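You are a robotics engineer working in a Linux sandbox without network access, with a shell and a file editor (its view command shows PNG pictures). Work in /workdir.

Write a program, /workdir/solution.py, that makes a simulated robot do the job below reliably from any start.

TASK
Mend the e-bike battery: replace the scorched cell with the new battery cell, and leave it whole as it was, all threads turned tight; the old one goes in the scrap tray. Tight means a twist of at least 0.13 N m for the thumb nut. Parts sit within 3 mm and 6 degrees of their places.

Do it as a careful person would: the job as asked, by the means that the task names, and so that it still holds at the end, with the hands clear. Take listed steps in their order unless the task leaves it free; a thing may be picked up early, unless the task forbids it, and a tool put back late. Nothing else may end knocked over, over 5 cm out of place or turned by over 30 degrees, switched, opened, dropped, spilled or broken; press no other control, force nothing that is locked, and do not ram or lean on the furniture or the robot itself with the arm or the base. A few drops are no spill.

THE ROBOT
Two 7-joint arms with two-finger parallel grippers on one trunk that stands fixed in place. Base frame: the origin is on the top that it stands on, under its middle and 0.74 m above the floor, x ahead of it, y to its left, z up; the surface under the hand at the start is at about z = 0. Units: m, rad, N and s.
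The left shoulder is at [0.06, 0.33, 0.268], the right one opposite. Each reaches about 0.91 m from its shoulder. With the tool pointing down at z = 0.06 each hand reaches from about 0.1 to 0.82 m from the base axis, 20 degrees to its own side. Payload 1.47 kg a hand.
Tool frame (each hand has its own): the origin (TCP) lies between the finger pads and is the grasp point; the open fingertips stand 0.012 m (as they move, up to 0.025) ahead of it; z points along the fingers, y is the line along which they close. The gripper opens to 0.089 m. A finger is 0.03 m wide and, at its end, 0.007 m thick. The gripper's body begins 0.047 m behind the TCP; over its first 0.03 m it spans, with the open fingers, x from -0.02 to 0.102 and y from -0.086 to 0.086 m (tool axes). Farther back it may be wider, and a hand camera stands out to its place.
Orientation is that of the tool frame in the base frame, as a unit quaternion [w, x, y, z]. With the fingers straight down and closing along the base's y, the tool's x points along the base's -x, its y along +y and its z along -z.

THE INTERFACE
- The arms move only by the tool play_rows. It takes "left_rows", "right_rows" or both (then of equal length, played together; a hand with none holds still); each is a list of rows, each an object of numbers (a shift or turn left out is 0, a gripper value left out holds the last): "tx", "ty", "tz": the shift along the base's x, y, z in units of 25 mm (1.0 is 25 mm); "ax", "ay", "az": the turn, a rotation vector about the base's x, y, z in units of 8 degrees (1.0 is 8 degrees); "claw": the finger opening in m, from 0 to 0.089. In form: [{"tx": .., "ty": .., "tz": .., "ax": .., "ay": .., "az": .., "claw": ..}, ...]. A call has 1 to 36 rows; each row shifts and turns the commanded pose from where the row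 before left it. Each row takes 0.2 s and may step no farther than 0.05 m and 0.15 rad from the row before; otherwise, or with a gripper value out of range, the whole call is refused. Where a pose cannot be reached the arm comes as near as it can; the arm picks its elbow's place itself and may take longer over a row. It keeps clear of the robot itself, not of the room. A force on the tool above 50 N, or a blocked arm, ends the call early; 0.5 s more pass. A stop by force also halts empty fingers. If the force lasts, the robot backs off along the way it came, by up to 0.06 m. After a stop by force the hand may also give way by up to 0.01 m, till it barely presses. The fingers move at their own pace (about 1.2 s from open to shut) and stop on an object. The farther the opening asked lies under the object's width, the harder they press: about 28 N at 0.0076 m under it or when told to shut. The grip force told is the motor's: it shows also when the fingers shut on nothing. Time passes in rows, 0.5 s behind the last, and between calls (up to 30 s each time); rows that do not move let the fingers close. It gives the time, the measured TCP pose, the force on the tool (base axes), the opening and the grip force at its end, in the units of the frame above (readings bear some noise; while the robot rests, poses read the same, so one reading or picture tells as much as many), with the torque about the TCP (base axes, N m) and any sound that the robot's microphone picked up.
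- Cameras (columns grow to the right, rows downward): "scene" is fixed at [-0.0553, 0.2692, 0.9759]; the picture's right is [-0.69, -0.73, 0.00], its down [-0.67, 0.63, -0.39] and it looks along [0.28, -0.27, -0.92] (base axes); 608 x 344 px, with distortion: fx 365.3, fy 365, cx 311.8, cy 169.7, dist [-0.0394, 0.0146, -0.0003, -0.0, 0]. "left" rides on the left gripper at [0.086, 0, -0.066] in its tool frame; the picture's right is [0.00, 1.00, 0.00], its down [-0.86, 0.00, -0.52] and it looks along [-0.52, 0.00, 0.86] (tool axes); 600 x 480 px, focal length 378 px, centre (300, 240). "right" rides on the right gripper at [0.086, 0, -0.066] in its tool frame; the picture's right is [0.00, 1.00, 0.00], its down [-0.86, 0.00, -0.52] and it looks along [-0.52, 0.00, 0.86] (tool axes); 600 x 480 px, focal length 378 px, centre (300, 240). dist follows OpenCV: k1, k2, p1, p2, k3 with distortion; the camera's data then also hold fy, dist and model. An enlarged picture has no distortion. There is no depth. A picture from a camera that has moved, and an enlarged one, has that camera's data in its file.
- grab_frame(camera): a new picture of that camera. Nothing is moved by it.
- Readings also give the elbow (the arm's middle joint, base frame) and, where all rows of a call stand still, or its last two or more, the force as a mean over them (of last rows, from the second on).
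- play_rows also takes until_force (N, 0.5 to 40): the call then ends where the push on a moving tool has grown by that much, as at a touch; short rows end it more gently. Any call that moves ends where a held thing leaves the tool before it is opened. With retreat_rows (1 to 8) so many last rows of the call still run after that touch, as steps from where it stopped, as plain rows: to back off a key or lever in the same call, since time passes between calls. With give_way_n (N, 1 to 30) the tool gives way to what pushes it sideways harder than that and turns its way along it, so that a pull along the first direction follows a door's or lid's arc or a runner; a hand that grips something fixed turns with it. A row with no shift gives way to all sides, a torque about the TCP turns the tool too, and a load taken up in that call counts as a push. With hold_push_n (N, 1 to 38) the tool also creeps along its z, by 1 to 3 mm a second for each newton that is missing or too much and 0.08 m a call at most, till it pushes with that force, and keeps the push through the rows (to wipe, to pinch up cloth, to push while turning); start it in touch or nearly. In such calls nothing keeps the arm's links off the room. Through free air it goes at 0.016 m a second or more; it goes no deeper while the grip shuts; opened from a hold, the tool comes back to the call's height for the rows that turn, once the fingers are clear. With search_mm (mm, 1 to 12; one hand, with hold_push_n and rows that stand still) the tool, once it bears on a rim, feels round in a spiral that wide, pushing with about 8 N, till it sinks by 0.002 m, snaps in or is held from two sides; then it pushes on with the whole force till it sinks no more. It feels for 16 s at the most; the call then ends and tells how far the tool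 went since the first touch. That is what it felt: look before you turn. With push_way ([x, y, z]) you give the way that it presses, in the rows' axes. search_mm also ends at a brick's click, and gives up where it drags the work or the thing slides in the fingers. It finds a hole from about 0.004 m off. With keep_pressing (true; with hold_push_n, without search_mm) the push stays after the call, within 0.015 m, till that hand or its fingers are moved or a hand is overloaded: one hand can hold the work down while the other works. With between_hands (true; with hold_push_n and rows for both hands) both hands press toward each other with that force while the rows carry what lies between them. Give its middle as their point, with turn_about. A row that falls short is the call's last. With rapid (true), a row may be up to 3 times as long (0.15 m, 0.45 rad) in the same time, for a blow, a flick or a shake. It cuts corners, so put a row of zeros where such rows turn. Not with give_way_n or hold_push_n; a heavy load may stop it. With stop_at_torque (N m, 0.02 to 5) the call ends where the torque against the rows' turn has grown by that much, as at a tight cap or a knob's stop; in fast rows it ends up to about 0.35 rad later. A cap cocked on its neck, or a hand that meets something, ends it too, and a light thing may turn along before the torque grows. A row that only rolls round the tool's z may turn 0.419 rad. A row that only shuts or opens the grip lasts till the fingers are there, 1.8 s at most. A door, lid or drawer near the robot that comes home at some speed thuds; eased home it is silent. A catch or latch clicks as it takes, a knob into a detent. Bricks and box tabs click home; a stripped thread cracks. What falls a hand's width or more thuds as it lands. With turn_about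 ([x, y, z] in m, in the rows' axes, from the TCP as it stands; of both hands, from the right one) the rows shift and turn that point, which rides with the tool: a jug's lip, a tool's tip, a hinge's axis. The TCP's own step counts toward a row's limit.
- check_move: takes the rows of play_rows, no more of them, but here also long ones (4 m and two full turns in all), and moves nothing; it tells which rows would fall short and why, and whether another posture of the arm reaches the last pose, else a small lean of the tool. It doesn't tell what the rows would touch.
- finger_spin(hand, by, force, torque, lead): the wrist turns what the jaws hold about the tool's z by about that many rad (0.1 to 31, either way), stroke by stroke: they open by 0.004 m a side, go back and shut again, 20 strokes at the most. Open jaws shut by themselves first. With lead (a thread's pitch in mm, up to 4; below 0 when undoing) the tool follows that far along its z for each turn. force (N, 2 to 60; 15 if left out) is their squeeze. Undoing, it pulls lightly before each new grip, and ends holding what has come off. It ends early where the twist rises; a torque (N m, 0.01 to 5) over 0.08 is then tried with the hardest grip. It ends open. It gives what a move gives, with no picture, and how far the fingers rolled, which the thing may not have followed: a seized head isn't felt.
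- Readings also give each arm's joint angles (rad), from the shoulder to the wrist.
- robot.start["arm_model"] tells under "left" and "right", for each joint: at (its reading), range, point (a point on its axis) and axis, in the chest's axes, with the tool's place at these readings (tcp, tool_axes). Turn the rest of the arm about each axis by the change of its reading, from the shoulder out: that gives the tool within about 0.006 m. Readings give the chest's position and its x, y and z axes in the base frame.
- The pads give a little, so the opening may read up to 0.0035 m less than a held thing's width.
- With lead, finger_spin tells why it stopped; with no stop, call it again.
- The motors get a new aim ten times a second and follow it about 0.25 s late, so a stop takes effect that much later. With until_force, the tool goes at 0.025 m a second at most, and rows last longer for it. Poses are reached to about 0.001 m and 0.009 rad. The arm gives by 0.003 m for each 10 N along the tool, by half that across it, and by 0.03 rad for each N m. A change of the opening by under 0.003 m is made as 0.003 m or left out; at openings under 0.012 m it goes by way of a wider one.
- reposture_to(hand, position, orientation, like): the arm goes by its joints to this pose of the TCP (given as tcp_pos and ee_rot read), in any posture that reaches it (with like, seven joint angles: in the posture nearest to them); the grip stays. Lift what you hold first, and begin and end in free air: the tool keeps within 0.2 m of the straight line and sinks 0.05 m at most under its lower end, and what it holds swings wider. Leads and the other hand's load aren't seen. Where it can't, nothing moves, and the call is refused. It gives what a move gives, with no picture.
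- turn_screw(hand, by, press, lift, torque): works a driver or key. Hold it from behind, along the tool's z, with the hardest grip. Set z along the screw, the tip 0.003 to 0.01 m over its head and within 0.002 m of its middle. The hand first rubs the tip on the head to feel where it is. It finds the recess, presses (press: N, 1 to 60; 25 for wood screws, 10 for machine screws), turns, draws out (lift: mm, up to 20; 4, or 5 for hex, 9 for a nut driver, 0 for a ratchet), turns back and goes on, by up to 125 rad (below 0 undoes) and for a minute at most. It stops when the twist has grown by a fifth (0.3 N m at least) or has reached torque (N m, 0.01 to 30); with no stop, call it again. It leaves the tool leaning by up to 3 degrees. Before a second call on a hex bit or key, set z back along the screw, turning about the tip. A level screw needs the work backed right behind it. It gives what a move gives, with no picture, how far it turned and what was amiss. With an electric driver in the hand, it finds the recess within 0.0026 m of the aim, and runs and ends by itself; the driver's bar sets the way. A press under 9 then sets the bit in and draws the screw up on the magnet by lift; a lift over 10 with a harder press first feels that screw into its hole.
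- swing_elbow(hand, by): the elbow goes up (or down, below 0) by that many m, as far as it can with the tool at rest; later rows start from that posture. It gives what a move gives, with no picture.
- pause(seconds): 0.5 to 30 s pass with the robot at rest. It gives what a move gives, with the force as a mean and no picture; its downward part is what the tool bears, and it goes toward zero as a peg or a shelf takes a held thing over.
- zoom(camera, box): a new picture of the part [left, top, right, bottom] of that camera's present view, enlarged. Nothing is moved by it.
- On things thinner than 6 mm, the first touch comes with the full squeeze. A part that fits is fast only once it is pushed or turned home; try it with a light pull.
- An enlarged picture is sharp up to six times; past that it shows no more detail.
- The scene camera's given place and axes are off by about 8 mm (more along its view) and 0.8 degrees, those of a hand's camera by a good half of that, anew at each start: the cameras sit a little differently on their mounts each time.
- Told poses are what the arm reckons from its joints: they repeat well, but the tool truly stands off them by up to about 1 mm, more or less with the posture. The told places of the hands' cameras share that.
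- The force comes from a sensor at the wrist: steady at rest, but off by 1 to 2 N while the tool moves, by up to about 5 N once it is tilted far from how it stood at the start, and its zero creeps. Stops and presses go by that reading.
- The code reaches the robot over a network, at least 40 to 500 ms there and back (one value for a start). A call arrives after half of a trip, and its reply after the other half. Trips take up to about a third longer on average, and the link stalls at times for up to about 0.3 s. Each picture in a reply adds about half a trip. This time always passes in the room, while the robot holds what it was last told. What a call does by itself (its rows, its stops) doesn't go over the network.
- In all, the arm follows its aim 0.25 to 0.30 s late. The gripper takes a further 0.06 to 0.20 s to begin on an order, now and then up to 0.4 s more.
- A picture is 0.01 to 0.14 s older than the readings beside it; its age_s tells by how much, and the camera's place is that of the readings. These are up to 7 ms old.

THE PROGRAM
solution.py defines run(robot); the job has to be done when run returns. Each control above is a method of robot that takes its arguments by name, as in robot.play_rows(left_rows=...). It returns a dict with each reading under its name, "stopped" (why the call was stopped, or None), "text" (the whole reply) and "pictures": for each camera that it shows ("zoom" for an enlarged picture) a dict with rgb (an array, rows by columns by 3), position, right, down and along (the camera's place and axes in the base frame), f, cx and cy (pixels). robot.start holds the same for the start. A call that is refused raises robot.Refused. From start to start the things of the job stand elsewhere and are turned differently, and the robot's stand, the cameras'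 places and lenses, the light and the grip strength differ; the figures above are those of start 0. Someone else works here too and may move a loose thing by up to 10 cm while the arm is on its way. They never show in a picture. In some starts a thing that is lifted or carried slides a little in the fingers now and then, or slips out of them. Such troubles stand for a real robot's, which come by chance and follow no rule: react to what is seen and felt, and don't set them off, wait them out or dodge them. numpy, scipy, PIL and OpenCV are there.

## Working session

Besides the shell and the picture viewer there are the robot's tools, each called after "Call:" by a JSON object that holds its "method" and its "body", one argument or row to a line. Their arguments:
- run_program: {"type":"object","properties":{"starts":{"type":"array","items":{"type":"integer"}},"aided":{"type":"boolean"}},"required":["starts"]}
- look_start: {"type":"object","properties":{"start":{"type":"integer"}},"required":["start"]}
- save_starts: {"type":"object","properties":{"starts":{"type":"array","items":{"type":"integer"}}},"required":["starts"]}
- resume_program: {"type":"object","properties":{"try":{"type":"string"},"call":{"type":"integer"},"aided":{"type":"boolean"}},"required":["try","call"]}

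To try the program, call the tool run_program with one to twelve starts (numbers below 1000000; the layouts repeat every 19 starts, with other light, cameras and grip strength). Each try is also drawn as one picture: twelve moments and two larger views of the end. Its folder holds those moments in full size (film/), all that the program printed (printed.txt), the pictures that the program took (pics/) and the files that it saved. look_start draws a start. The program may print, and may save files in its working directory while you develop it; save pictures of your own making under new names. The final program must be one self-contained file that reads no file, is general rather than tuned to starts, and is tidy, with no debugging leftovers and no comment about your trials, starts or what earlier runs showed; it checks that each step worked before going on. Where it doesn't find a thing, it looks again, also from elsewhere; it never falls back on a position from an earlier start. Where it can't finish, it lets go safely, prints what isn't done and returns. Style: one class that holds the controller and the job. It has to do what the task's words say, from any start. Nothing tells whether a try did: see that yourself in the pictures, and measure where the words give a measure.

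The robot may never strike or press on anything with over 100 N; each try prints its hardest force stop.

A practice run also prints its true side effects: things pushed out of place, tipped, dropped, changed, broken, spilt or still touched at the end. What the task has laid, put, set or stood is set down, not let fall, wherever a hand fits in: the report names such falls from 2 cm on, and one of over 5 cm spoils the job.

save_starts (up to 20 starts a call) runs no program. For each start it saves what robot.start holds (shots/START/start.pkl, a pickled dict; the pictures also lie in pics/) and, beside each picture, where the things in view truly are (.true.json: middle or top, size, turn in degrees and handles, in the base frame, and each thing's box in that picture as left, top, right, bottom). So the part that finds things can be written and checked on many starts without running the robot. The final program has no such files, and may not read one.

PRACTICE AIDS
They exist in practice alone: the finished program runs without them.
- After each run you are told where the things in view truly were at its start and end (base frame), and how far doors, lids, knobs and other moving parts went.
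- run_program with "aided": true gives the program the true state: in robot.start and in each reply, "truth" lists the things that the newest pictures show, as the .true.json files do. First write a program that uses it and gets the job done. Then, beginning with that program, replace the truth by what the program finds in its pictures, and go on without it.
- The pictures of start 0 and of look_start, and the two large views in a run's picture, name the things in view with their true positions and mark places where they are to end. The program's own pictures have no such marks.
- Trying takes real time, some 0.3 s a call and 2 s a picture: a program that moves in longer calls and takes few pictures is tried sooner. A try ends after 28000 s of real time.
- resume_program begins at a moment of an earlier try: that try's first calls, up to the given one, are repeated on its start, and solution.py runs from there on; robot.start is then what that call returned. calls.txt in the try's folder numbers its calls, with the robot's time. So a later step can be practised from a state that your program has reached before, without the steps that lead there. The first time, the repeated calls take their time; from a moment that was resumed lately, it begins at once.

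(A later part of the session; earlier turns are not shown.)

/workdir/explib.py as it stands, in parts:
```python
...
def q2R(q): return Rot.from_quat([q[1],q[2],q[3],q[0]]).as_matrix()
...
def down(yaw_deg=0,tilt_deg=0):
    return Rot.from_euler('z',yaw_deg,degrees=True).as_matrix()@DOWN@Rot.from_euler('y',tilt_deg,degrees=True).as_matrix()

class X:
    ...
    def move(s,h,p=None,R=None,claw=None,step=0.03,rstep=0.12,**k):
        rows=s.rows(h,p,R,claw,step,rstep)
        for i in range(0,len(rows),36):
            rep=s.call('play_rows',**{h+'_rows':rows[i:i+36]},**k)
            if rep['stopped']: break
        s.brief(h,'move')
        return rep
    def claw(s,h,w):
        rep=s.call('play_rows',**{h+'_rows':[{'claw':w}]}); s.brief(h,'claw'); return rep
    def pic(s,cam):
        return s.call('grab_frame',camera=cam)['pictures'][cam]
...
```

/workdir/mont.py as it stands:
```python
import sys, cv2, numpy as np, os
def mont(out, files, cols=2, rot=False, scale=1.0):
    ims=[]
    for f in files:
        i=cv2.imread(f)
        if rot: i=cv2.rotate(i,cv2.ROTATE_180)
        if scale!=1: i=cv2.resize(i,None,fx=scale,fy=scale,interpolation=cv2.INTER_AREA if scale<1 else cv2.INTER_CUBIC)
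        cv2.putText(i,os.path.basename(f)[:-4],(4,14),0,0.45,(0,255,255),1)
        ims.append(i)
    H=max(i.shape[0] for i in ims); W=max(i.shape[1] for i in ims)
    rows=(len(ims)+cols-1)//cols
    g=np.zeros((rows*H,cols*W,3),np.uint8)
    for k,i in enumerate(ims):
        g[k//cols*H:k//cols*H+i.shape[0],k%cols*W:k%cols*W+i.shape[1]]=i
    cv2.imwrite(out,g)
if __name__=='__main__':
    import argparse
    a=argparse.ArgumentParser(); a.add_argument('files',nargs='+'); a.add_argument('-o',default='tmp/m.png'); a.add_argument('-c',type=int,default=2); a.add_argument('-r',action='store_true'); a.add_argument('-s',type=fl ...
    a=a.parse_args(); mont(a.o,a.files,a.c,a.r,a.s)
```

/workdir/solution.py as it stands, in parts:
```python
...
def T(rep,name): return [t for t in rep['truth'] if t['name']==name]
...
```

View /workdir/tmp/a.png

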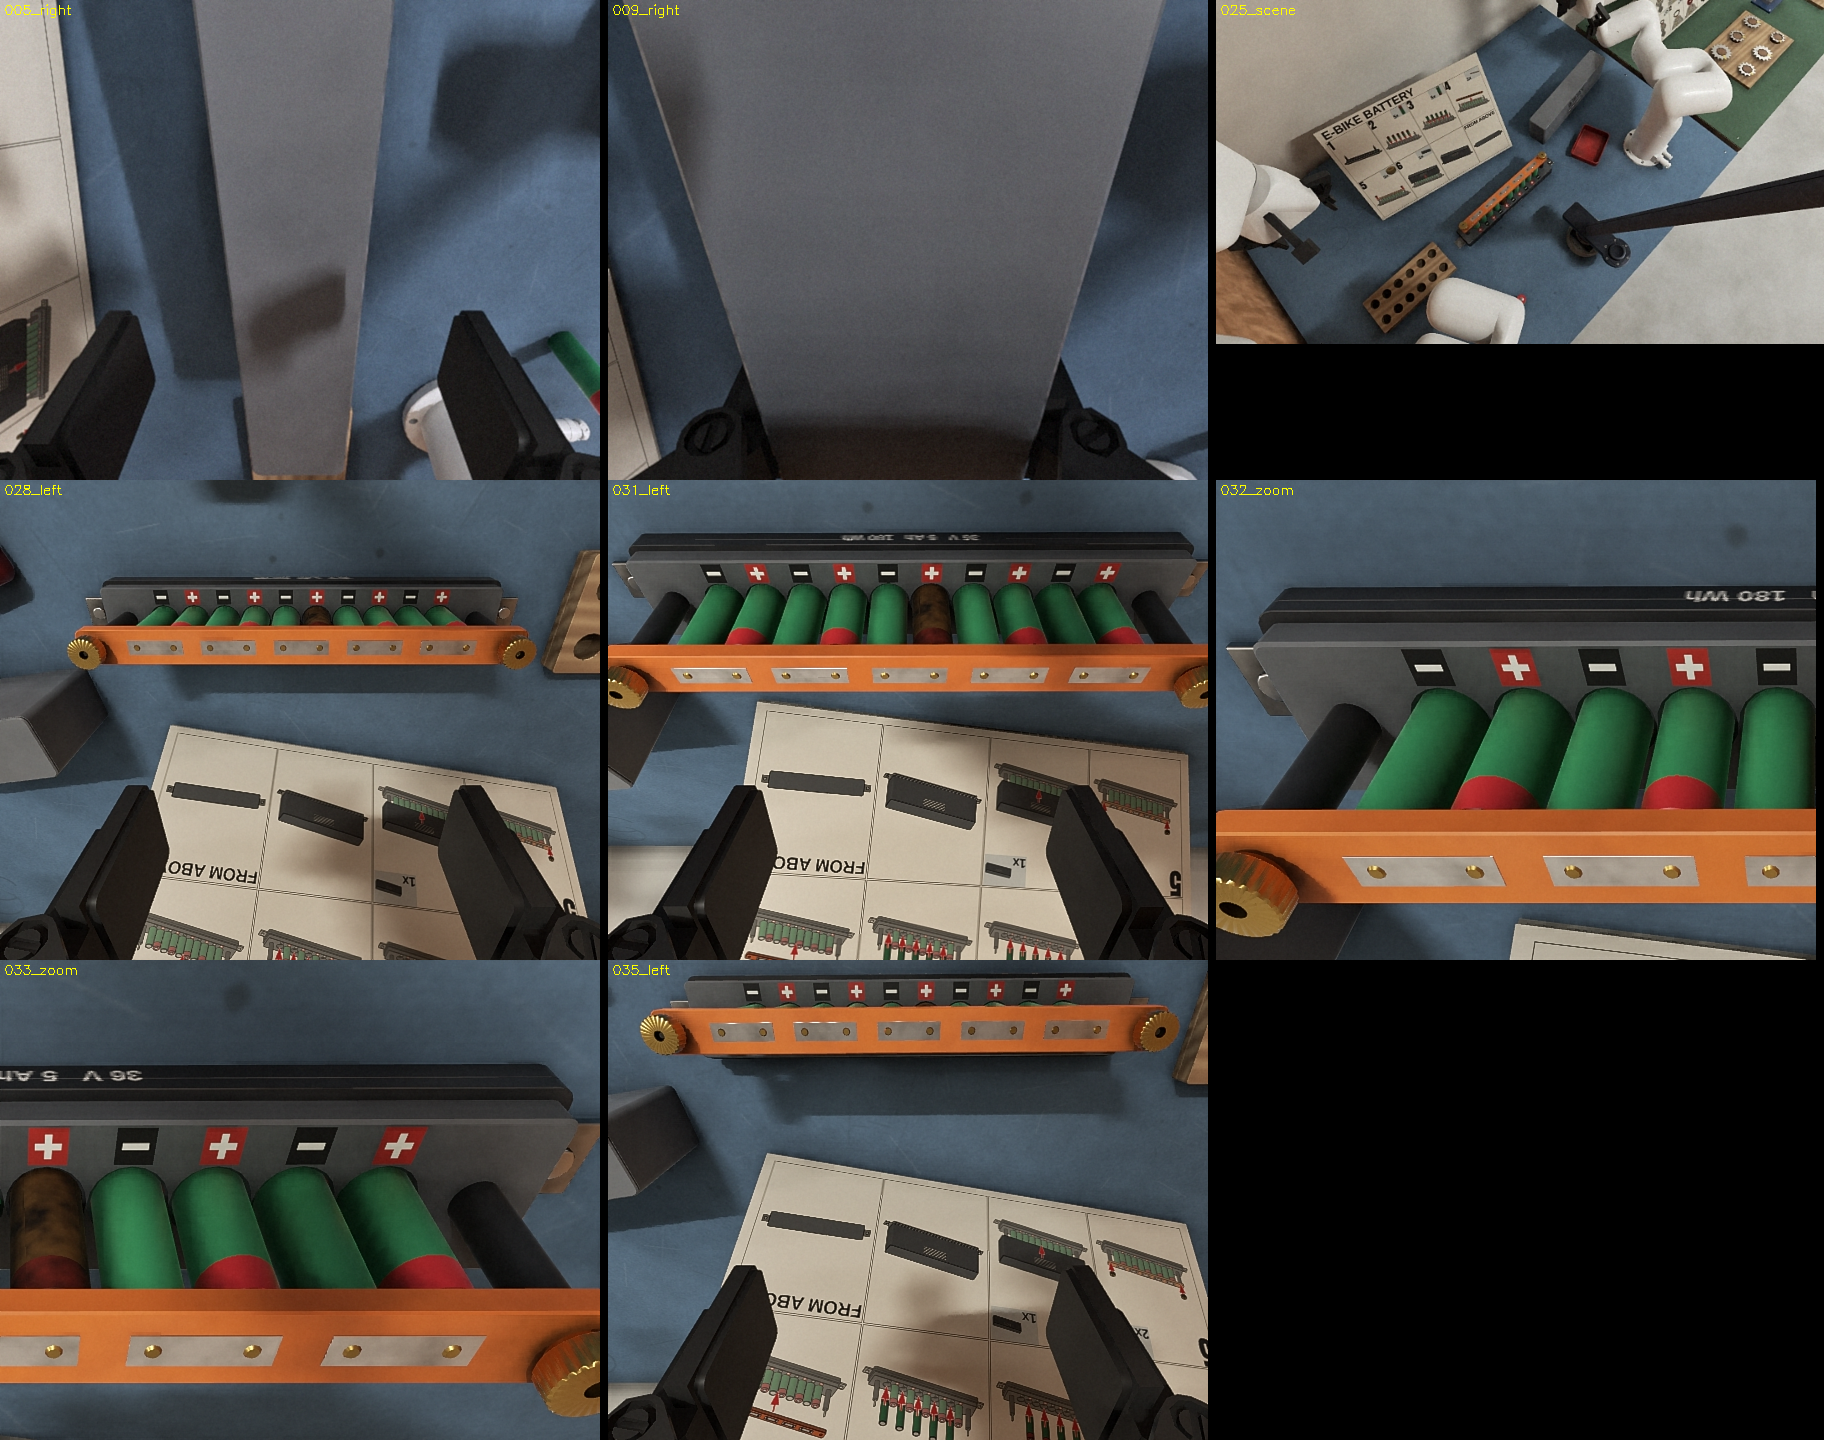

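View /workdir/runs/004_start0/film.png

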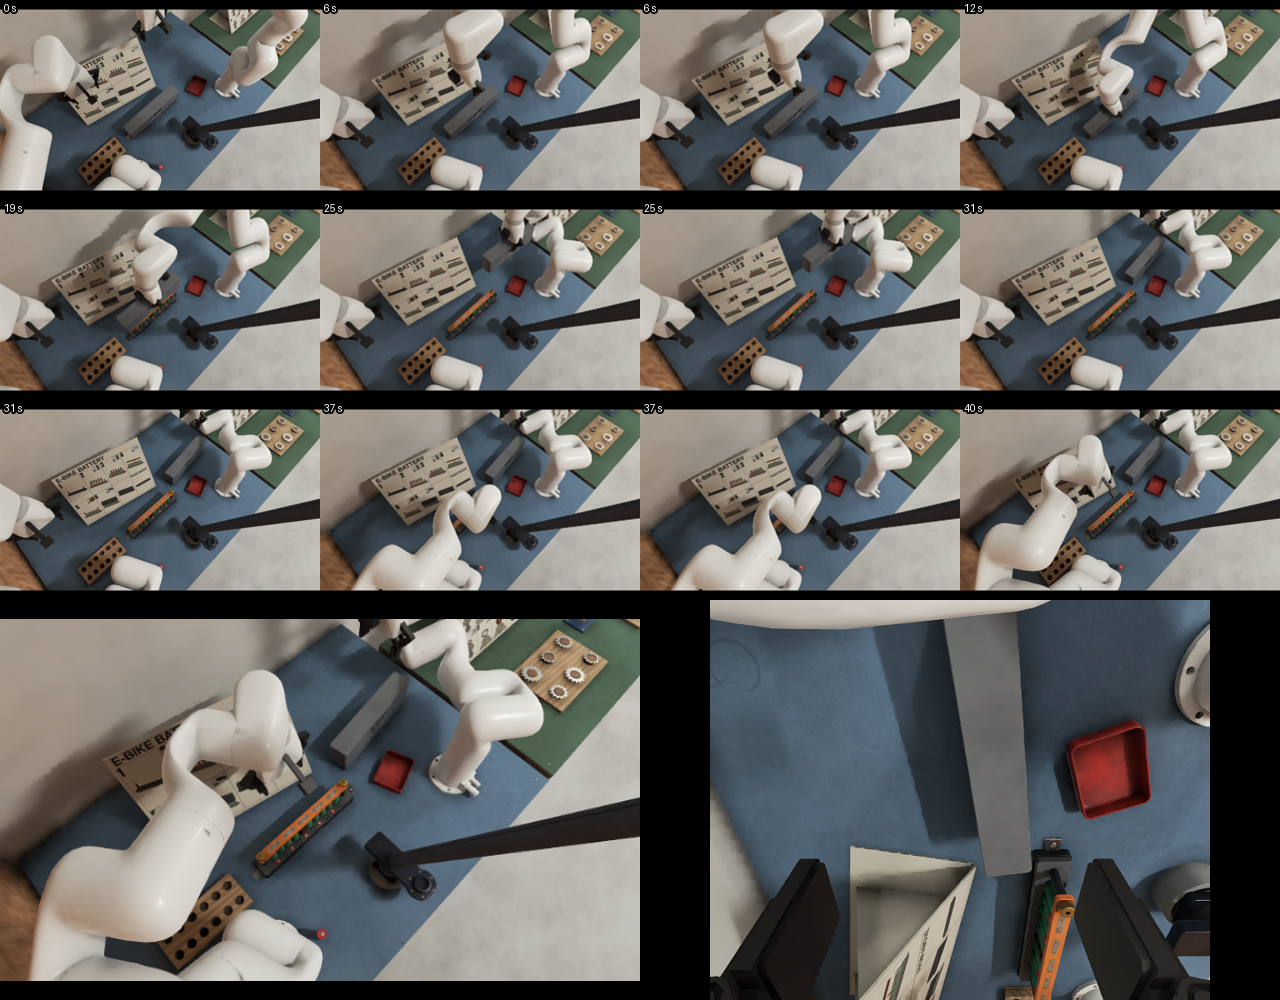

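```bash
cd /workdir; python3 -c "
import pickle, numpy as np
from explib import *
np.set_printoptions(precision=4,suppress=True,linewidth=200)
for s in range(19):
    d=pickle.load(open(f'shots/{s}/start.pkl','rb'))
    for h in ('left','right'):
        p=d['pictures'][h]; R=q2R(d[h+'_ee_rot']); t=np.array(d[h+'_tcp_pos'])
        print(s,h[0],t,R.T@(p['position']-t),R.T@p['along'],p['f'],p['cx'],p['cy'],p.get('dist'),p['rgb'].shape, np.array(d[h+'_joint angles']))
    p=d['pictures']['scene']; print('   scene',p['f'],p.get('fy'),p['cx'],p['cy'],p.get('dist'),p.get('model'))
"; python3 mont.py -c 5 -s 0.6 -o tmp/a.png shots/{0..9}/pics/000_{left,right}.png
```

```text
0 l [0.3824 0.2605 0.315 ] [ 0.0858  0.0007 -0.0672] [-0.5168 -0.0013  0.8561] 378.0 300.0 240.0 None (480, 600, 3) [ 1.299 -0.791 -0.747  2.234 -0.504  1.548 -2.407]
0 r [ 0.3818 -0.0871  0.3774] [ 0.0866 -0.0004 -0.0661] [-0.5168  0.0001  0.8561] 378.0 300.0 240.0 None (480, 600, 3) [ 0.794 -0.244 -0.124  1.866 -0.031  1.518 -2.468]
   scene 365.3 365.0 311.8 169.7 [-0.0394  0.0146 -0.0003 -0.      0.    ] radial
1 l [0.3737 0.1169 0.3867] [ 0.0869 -0.0003 -0.0668] [-0.5168  0.0006  0.8561] 378.0 300.0 240.0 None (480, 600, 3) [ 0.88  -0.325 -0.225  1.906 -0.072  1.553 -2.475]
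1 r [ 0.3433 -0.1881  0.3763] [ 0.0866  0.0004 -0.0663] [-0.5158  0.0003  0.8567] 378.0 300.0 240.0 None (480, 600, 3) [ 1.089 -0.599 -0.421  2.096 -0.232  1.602 -2.416]
   scene 454.2 453.9 311.8 169.7 [-0.0394  0.0146 -0.0003 -0.      0.    ] radial
2 l [0.3698 0.1287 0.3242] [ 0.087   0.0001 -0.067 ] [-0.517   0.0004  0.856 ] 378.0 300.0 240.0 None (480, 600, 3) [ 1.066 -0.408 -0.398  2.131 -0.157  1.393 -2.416]
2 r [ 0.3589 -0.1569  0.3727] [ 0.0863 -0.0002 -0.0663] [-0.5166  0.0001  0.8562] 378.0 300.0 240.0 None (480, 600, 3) [ 1.079 -0.489 -0.405  2.044 -0.187  1.552 -2.423]
   scene 454.3 454.0 311.8 169.7 [-0.0394  0.0146 -0.0003 -0.      0.    ] radial
3 l [0.4506 0.3653 0.3102] [ 0.087   0.0006 -0.0671] [-0.5166 -0.0007  0.8562] 378.0 300.0 240.0 None (480, 600, 3) [-0.915 -0.398  0.688  2.098  0.255  1.365  2.822]
3 r [ 0.4607 -0.0487  0.353 ] [ 0.0862  0.0001 -0.0663] [-0.5172 -0.0004  0.8559] 378.0 300.0 240.0 None (480, 600, 3) [ 0.483  0.042  0.133  1.634 -0.005  1.466 -2.525]
   scene 300.2 300.0 311.8 169.7 [-0.0394  0.0146 -0.0003 -0.      0.    ] radial
4 l [0.3616 0.554  0.3767] [ 0.0858  0.0001 -0.0668] [-0.5182 -0.0002  0.8553] 378.0 300.0 240.0 None (480, 600, 3) [-0.942 -0.344  0.243  1.95   0.082  1.529  2.423]
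4 r [0.3899 0.0367 0.3112] [ 0.0866 -0.     -0.0663] [-0.5183  0.0003  0.8552] 378.0 300.0 240.0 None (480, 600, 3) [ 0.754  0.047  0.087  1.749 -0.003  1.347 -2.302]
   scene 454.3 454.0 311.8 169.7 [-0.0394  0.0146 -0.0003 -0.      0.    ] radial
5 l [0.3795 0.3585 0.3772] [ 0.0863  0.0005 -0.0669] [-0.5164  0.0017  0.8563] 378.0 300.0 240.0 None (480, 600, 3) [ 1.323 -0.963 -0.75   2.033 -0.623  1.857 -2.508]
5 r [0.4626 0.0157 0.3672] [ 0.0862 -0.0005 -0.066 ] [-0.5158  0.0009  0.8567] 378.0 300.0 240.0 None (480, 600, 3) [ 0.578  0.204  0.155  1.391 -0.031  1.548 -2.41 ]
   scene 454.3 454.0 311.8 169.7 [-0.0394  0.0146 -0.0003 -0.      0.    ] radial
6 l [0.3927 0.5068 0.2811] [ 0.0856  0.0002 -0.0674] [-0.5169  0.0007  0.856 ] 378.0 300.0 240.0 None (480, 600, 3) [-1.07  -0.396  0.497  2.229  0.194  1.271  2.478]
6 r [0.4622 0.0253 0.2909] [ 0.0867 -0.0002 -0.0663] [-0.5176  0.0005  0.8556] 378.0 300.0 240.0 None (480, 600, 3) [ 0.581  0.202  0.159  1.614 -0.033  1.328 -2.395]
   scene 454.3 454.0 311.8 169.7 [-0.0394  0.0146 -0.0003 -0.      0.    ] radial
7 l [0.3426 0.312  0.3552] [ 0.0865 -0.0004 -0.0668] [-0.5173 -0.0009  0.8558] 378.0 300.0 240.0 None (480, 600, 3) [ 0.984 -0.838 -0.546  2.224 -0.403  1.672 -2.585]
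7 r [ 0.4619 -0.0234  0.298 ] [ 0.0866  0.     -0.0662] [-0.5174  0.001   0.8557] 378.0 300.0 240.0 None (480, 600, 3) [ 0.51   0.091  0.15   1.733 -0.014  1.319 -2.48 ]
   scene 349.0 348.7 311.8 169.7 [-0.0394  0.0146 -0.0003 -0.      0.    ] radial
8 l [0.36   0.1546 0.3837] [ 0.0869  0.0003 -0.0668] [-0.5161  0.0003  0.8566] 378.0 300.0 240.0 None (480, 600, 3) [ 1.056 -0.466 -0.384  1.998 -0.169  1.578 -2.433]
8 r [ 0.3804 -0.0935  0.3678] [ 0.0861 -0.0001 -0.0659] [-0.5163  0.0003  0.8564] 378.0 300.0 240.0 None (480, 600, 3) [ 0.785 -0.265 -0.126  1.915 -0.033  1.491 -2.475]
   scene 406.6 406.3 311.8 169.7 [-0.0394  0.0146 -0.0003 -0.      0.    ] radial
9 l [0.3551 0.297  0.3873] [ 0.0869  0.0007 -0.0667] [-0.5155 -0.0006  0.8569] 378.0 300.0 240.0 None (480, 600, 3) [ 0.979 -0.731 -0.522  2.093 -0.342  1.703 -2.613]
9 r [ 0.3263 -0.3295  0.3567] [ 0.086  -0.0002 -0.0663] [-0.5162  0.0004  0.8564] 378.0 300.0 240.0 None (480, 600, 3) [ 1.031 -0.944 -0.562  2.241 -0.452  1.749 -2.546]
   scene 454.3 454.0 311.8 169.7 [-0.0394  0.0146 -0.0003 -0.      0.    ] radial
10 l [0.3474 0.1802 0.3586] [ 0.0869 -0.0001 -0.0673] [-0.515   0.0001  0.8571] 378.0 300.0 240.0 None (480, 600, 3) [ 0.915 -0.548 -0.311  2.142 -0.161  1.527 -2.487]
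10 r [ 0.3645 -0.142   0.3634] [ 0.0862  0.0003 -0.0664] [-0.5156  0.0002  0.8569] 378.0 300.0 240.0 None (480, 600, 3) [ 1.011 -0.433 -0.349  2.042 -0.143  1.51  -2.443]
   scene 415.7 415.3 311.8 169.7 [-0.0394  0.0146 -0.0003 -0.      0.    ] radial
11 l [0.4026 0.4984 0.3038] [ 0.086   0.0002 -0.0668] [-0.5174  0.0001  0.8557] 378.0 300.0 240.0 None (480, 600, 3) [-1.178 -0.414  0.599  2.15   0.234  1.346  2.47 ]
11 r [0.3916 0.0123 0.374 ] [ 0.0866 -0.0002 -0.0661] [-0.5176  0.0001  0.8556] 378.0 300.0 240.0 None (480, 600, 3) [ 0.726  0.005  0.075  1.618 -0.002  1.517 -2.342]
   scene 268.1 267.9 311.8 169.7 [-0.0394  0.0146 -0.0003 -0.      0.    ] radial
12 l [0.4409 0.4647 0.2876] [ 0.0863 -0.0003 -0.0667] [-0.5172  0.0011  0.8559] 378.0 300.0 240.0 None (480, 600, 3) [-0.459 -0.251  0.106  2.131  0.028  1.262  2.777]
12 r [ 0.4623 -0.0206  0.308 ] [ 0.0866  0.0003 -0.0664] [-0.517   0.0004  0.856 ] 378.0 300.0 240.0 None (480, 600, 3) [ 0.501  0.098  0.164  1.696 -0.016  1.349 -2.475]
   scene 296.8 296.5 311.8 169.7 [-0.0394  0.0146 -0.0003 -0.      0.    ] radial
13 l [0.3795 0.4205 0.3478] [ 0.0863  0.0007 -0.0669] [-0.5162 -0.0012  0.8565] 378.0 300.0 240.0 None (480, 600, 3) [-0.803 -0.543  0.386  2.155  0.195  1.497  2.66 ]
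13 r [0.3888 0.0454 0.2998] [ 0.086  -0.0001 -0.0662] [-0.5166 -0.0014  0.8562] 378.0 300.0 240.0 None (480, 600, 3) [ 0.768  0.068  0.087  1.756 -0.005  1.319 -2.286]
   scene 286.1 285.8 311.8 169.7 [-0.0394  0.0146 -0.0003 -0.      0.    ] radial
14 l [0.3414 0.1918 0.3517] [ 0.0867 -0.0009 -0.067 ] [-0.517   0.0011  0.856 ] 378.0 300.0 240.0 None (480, 600, 3) [ 0.909 -0.593 -0.318  2.19  -0.176  1.522 -2.491]
14 r [ 0.3586 -0.1567  0.319 ] [ 0.0867  0.0004 -0.0668] [-0.5169  0.0006  0.856 ] 378.0 300.0 240.0 None (480, 600, 3) [ 1.068 -0.51  -0.421  2.21  -0.204  1.407 -2.414]
   scene 403.8 403.5 311.8 169.7 [-0.0394  0.0146 -0.0003 -0.      0.    ] radial
15 l [0.347  0.1813 0.3483] [ 0.0859  0.0004 -0.0667] [-0.5161 -0.001   0.8565] 378.0 300.0 240.0 None (480, 600, 3) [ 1.056 -0.588 -0.408  2.176 -0.227  1.513 -2.419]
15 r [ 0.4567 -0.0757  0.3879] [ 0.0866 -0.0006 -0.0662] [-0.517   0.0005  0.856 ] 378.0 300.0 240.0 None (480, 600, 3) [ 0.473 -0.003  0.096  1.587  0.     1.559 -2.573]
   scene 350.0 349.7 311.8 169.7 [-0.0394  0.0146 -0.0003 -0.      0.    ] radial
16 l [0.445  0.1262 0.2815] [ 0.0853 -0.     -0.0663] [-0.5173 -0.0001  0.8559] 378.0 300.0 240.0 None (480, 600, 3) [ 0.836 -0.15  -0.326  2.04  -0.049  1.244 -2.611]
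16 r [ 0.3648 -0.1423  0.3277] [ 0.0869 -0.0003 -0.0662] [-0.5164  0.0004  0.8563] 378.0 300.0 240.0 None (480, 600, 3) [ 1.068 -0.456 -0.408  2.152 -0.178  1.415 -2.416]
   scene 320.1 319.9 311.8 169.7 [-0.0394  0.0146 -0.0003 -0.      0.    ] radial
17 l [0.3807 0.0915 0.3835] [ 0.0864 -0.0006 -0.0673] [-0.5159  0.001   0.8567] 378.0 300.0 240.0 None (480, 600, 3) [ 0.791 -0.251 -0.127  1.854 -0.031  1.536 -2.471]
17 r [ 0.361  -0.1515  0.313 ] [ 0.0866  0.0001 -0.066 ] [-0.5159  0.0003  0.8566] 378.0 300.0 240.0 None (480, 600, 3) [ 1.077 -0.494 -0.429  2.217 -0.201  1.384 -2.41 ]
   scene 299.1 298.9 311.8 169.7 [-0.0394  0.0146 -0.0003 -0.      0.    ] radial
18 l [0.3813 0.0867 0.3827] [ 0.0867  0.0002 -0.0669] [-0.5168 -0.0008  0.8561] 378.0 300.0 240.0 None (480, 600, 3) [ 0.819 -0.236 -0.141  1.841 -0.038  1.539 -2.454]
18 r [ 0.3908 -0.2478  0.2939] [ 0.0862 -0.     -0.0664] [-0.5168 -0.0005  0.856 ] 378.0 300.0 240.0 None (480, 600, 3) [ 1.3   -0.74  -0.777  2.271 -0.496  1.463 -2.41 ]
   scene 400.8 400.5 311.8 169.7 [-0.0394  0.0146 -0.0003 -0.      0.    ] radial
```

View /workdir/tmp/a.png

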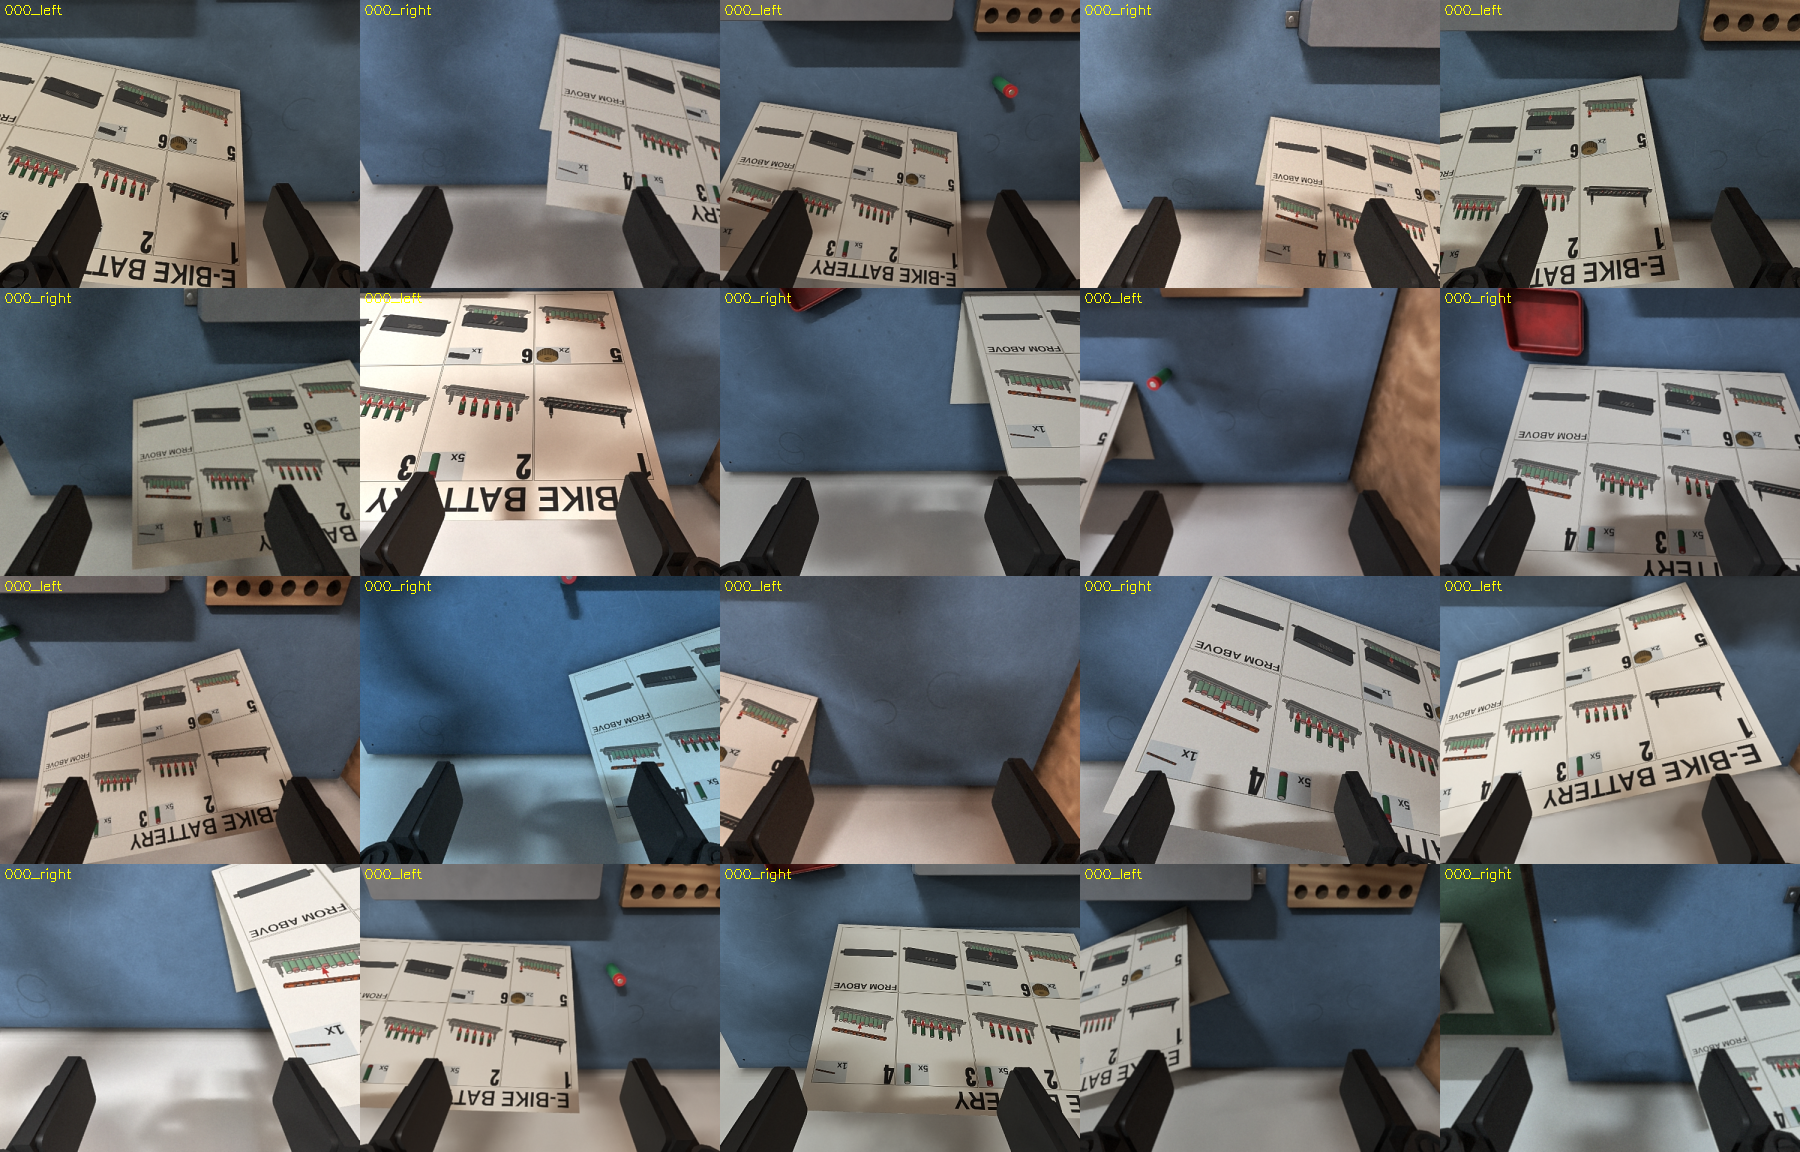

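```bash
cd /workdir; cat > topv.py <<'EOF'
import pickle, numpy as np, cv2, json
def proj(p,P):
    d=P-p['position']; z=d@p['along']; x=d@p['right']/z; y=d@p['down']/z
    if p.get('dist') is not None:
        k1,k2,p1,p2,k3=p['dist']; r2=x*x+y*y; s=1+k1*r2+k2*r2*r2+k3*r2**3
        x,y=x*s+2*p1*x*y+p2*(r2+2*x*x),y*s+p1*(r2+2*y*y)+2*p2*x*y
    return np.stack([p['f']*x+p['cx'],p.get('fy',p['f'])*y+p['cy']],-1)
if __name__=='__main__':
    ims=[]
    for s in range(19):
        d=pickle.load(open(f'shots/{s}/start.pkl','rb')); p=d['pictures']['scene']
        T=json.load(open(f'shots/{s}/pics/000_scene.true.json'))['things']
        c=[t for t in T if t['name']=='battery cover'][0]['centre']
        xs=np.arange(0.6,-0.5,-0.004)+c[0]; ys=np.arange(0.85,-0.85,-0.004)+c[1]
        Xg,Yg=np.meshgrid(xs,ys,indexing='ij'); P=np.stack([Xg,Yg,0*Xg],-1)
        uv=proj(p,P).astype(np.float32)
        im=cv2.remap(p['rgb'][...,::-1].copy(),uv[...,0],uv[...,1],cv2.INTER_LINEAR)
        for v in np.arange(-0.8,0.81,0.1):
            j=int(round((0.85-v)/0.004)); im[::6,j]=(0,255,255) if abs(v)>.01 else (0,0,255)
        for v in np.arange(-0.4,0.6,0.1):
            j=int(round((0.6-v)/0.004)); im[j,::6]=(0,255,255) if abs(v)>.01 else (0,0,255)
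        cv2.putText(im,f'{s} {c[:2]}',(4,14),0,0.45,(0,0,255),1)
        ims.append(im)
    ims.append(ims[0]*0)
    cv2.imwrite('tmp/a.png',np.vstack([np.hstack(ims[r*4:r*4+4]) for r in range(5)]))
EOF
python3 topv.py
```

```text
(no output)
```

View /workdir/tmp/a.png

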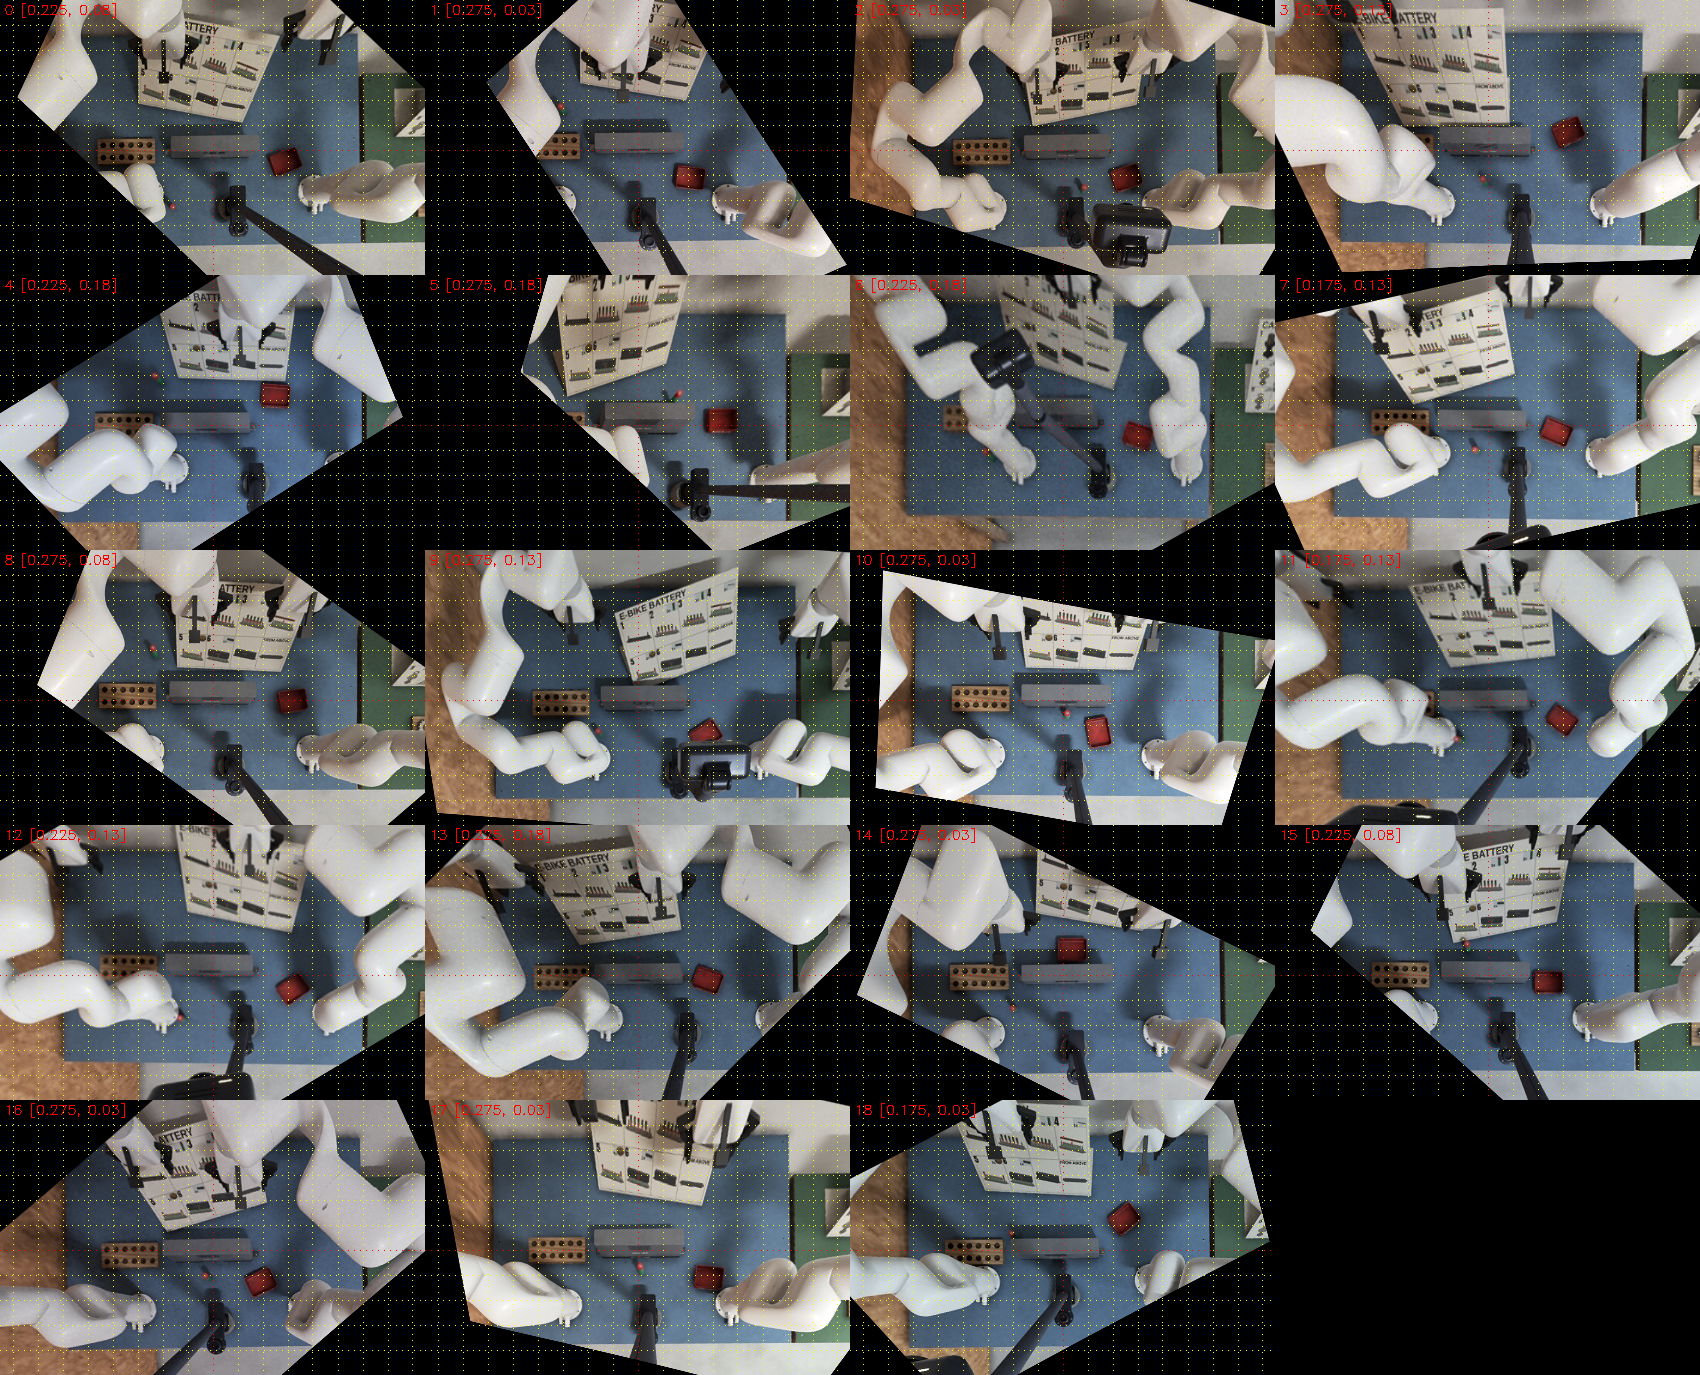

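```bash
cd /workdir; cat >> explib.py <<'EOF'

class Kin:
    def __init__(s,start,h):
        m=start['arm_model'][h]; c=np.array(start['chest position'])
        s.at=np.array(m['at']); s.rng=np.array(m['range']); s.pt=np.array(m['point'])+c; s.ax=np.array(m['axis']); s.ax/=np.linalg.norm(s.ax,axis=1)[:,None]
        s.tcp=np.array(m['tcp'])+c; s.R0=Rot.from_matrix(np.array(m['tool_axes']).T).as_matrix()
    def fk(s,q):
        R=np.eye(3); t=np.zeros(3); pts=[];axs=[]
        for i in range(7):
            pts.append(R@s.pt[i]+t); axs.append(R@s.ax[i])
            Ri=Rot.from_rotvec(s.ax[i]*(q[i]-s.at[i])).as_matrix()
            t=t+R@(s.pt[i]-Ri@s.pt[i]); R=R@Ri
        return R@s.tcp+t,R@s.R0,np.array(pts),np.array(axs)
    def ik(s,p,R,q0,fix=None,iters=100):
        q=np.array(q0,float)
        for _ in range(iters):
            t,Rr,pts,axs=s.fk(q)
            e=np.r_[p-t,Rot.from_matrix(R@Rr.T).as_rotvec()*0.3]
            if np.linalg.norm(e)<1e-5: return q
            J=np.vstack([np.cross(axs,t-pts).T,axs.T*0.3])
            if fix is not None: J[:,fix]=0
            d=J.T@np.linalg.solve(J@J.T+1e-4*np.eye(6),e)
            q=np.clip(q+d*min(1,0.3/np.abs(d).max()),s.rng[:,0],s.rng[:,1])
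        return None
EOF
cat > solution.py <<'EOF'
import sys, os
sys.path.insert(0,'/workdir')
from explib import *
def T(rep,name): return [t for t in rep['truth'] if t['name']==name]
def run(robot):
    x=X(robot)
    c=np.array(T(robot.start,'battery cover')[0]['centre'])
    x.move('left',[0.38,0.5,0.40],down(0))
    x.move('right',[c[0],c[1],0.38],down(-90))
    x.move('right',[c[0],c[1],0.084],down(-90))
    x.move('right',[c[0],c[1],0.084],down(-90))
    x.claw('right',0.0)
    x.move('right',[c[0],c[1],0.20],down(-90),step=0.015)
    x.move('right',[c[0],c[1]-0.1,0.22],down(-90))
    x.move('right',[c[0],c[1]-0.1,0.22],down(0))
    x.move('right',[c[0]+0.1,c[1]-0.3,0.24],down(0))
    x.move('left',[c[0]+0.03,c[1]+0.02,0.40],down(0))
    x.move('left',[c[0]-0.0,c[1]+0.02,0.28],down(0,-10))
    x.pic('left')
    x.move('left',[c[0]+0.03,c[1]+0.02,0.40],down(0))
    x.move('left',[0.38,0.5,0.40],down(0))
    x.move('right',[c[0],c[1]-0.1,0.24],down(0))
    x.move('right',[c[0],c[1]-0.1,0.22],down(-90))
    x.move('right',[c[0],c[1],0.20],down(-90))
    x.move('right',[c[0],c[1],0.19],down(-90))
    x.move('right',[c[0],c[1],0.080],down(-90),step=0.005,until_force=8)
    x.claw('right',0.089)
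    x.move('right',[c[0],c[1],0.30],down(-90))
EOF
```

```text
(no output)
```

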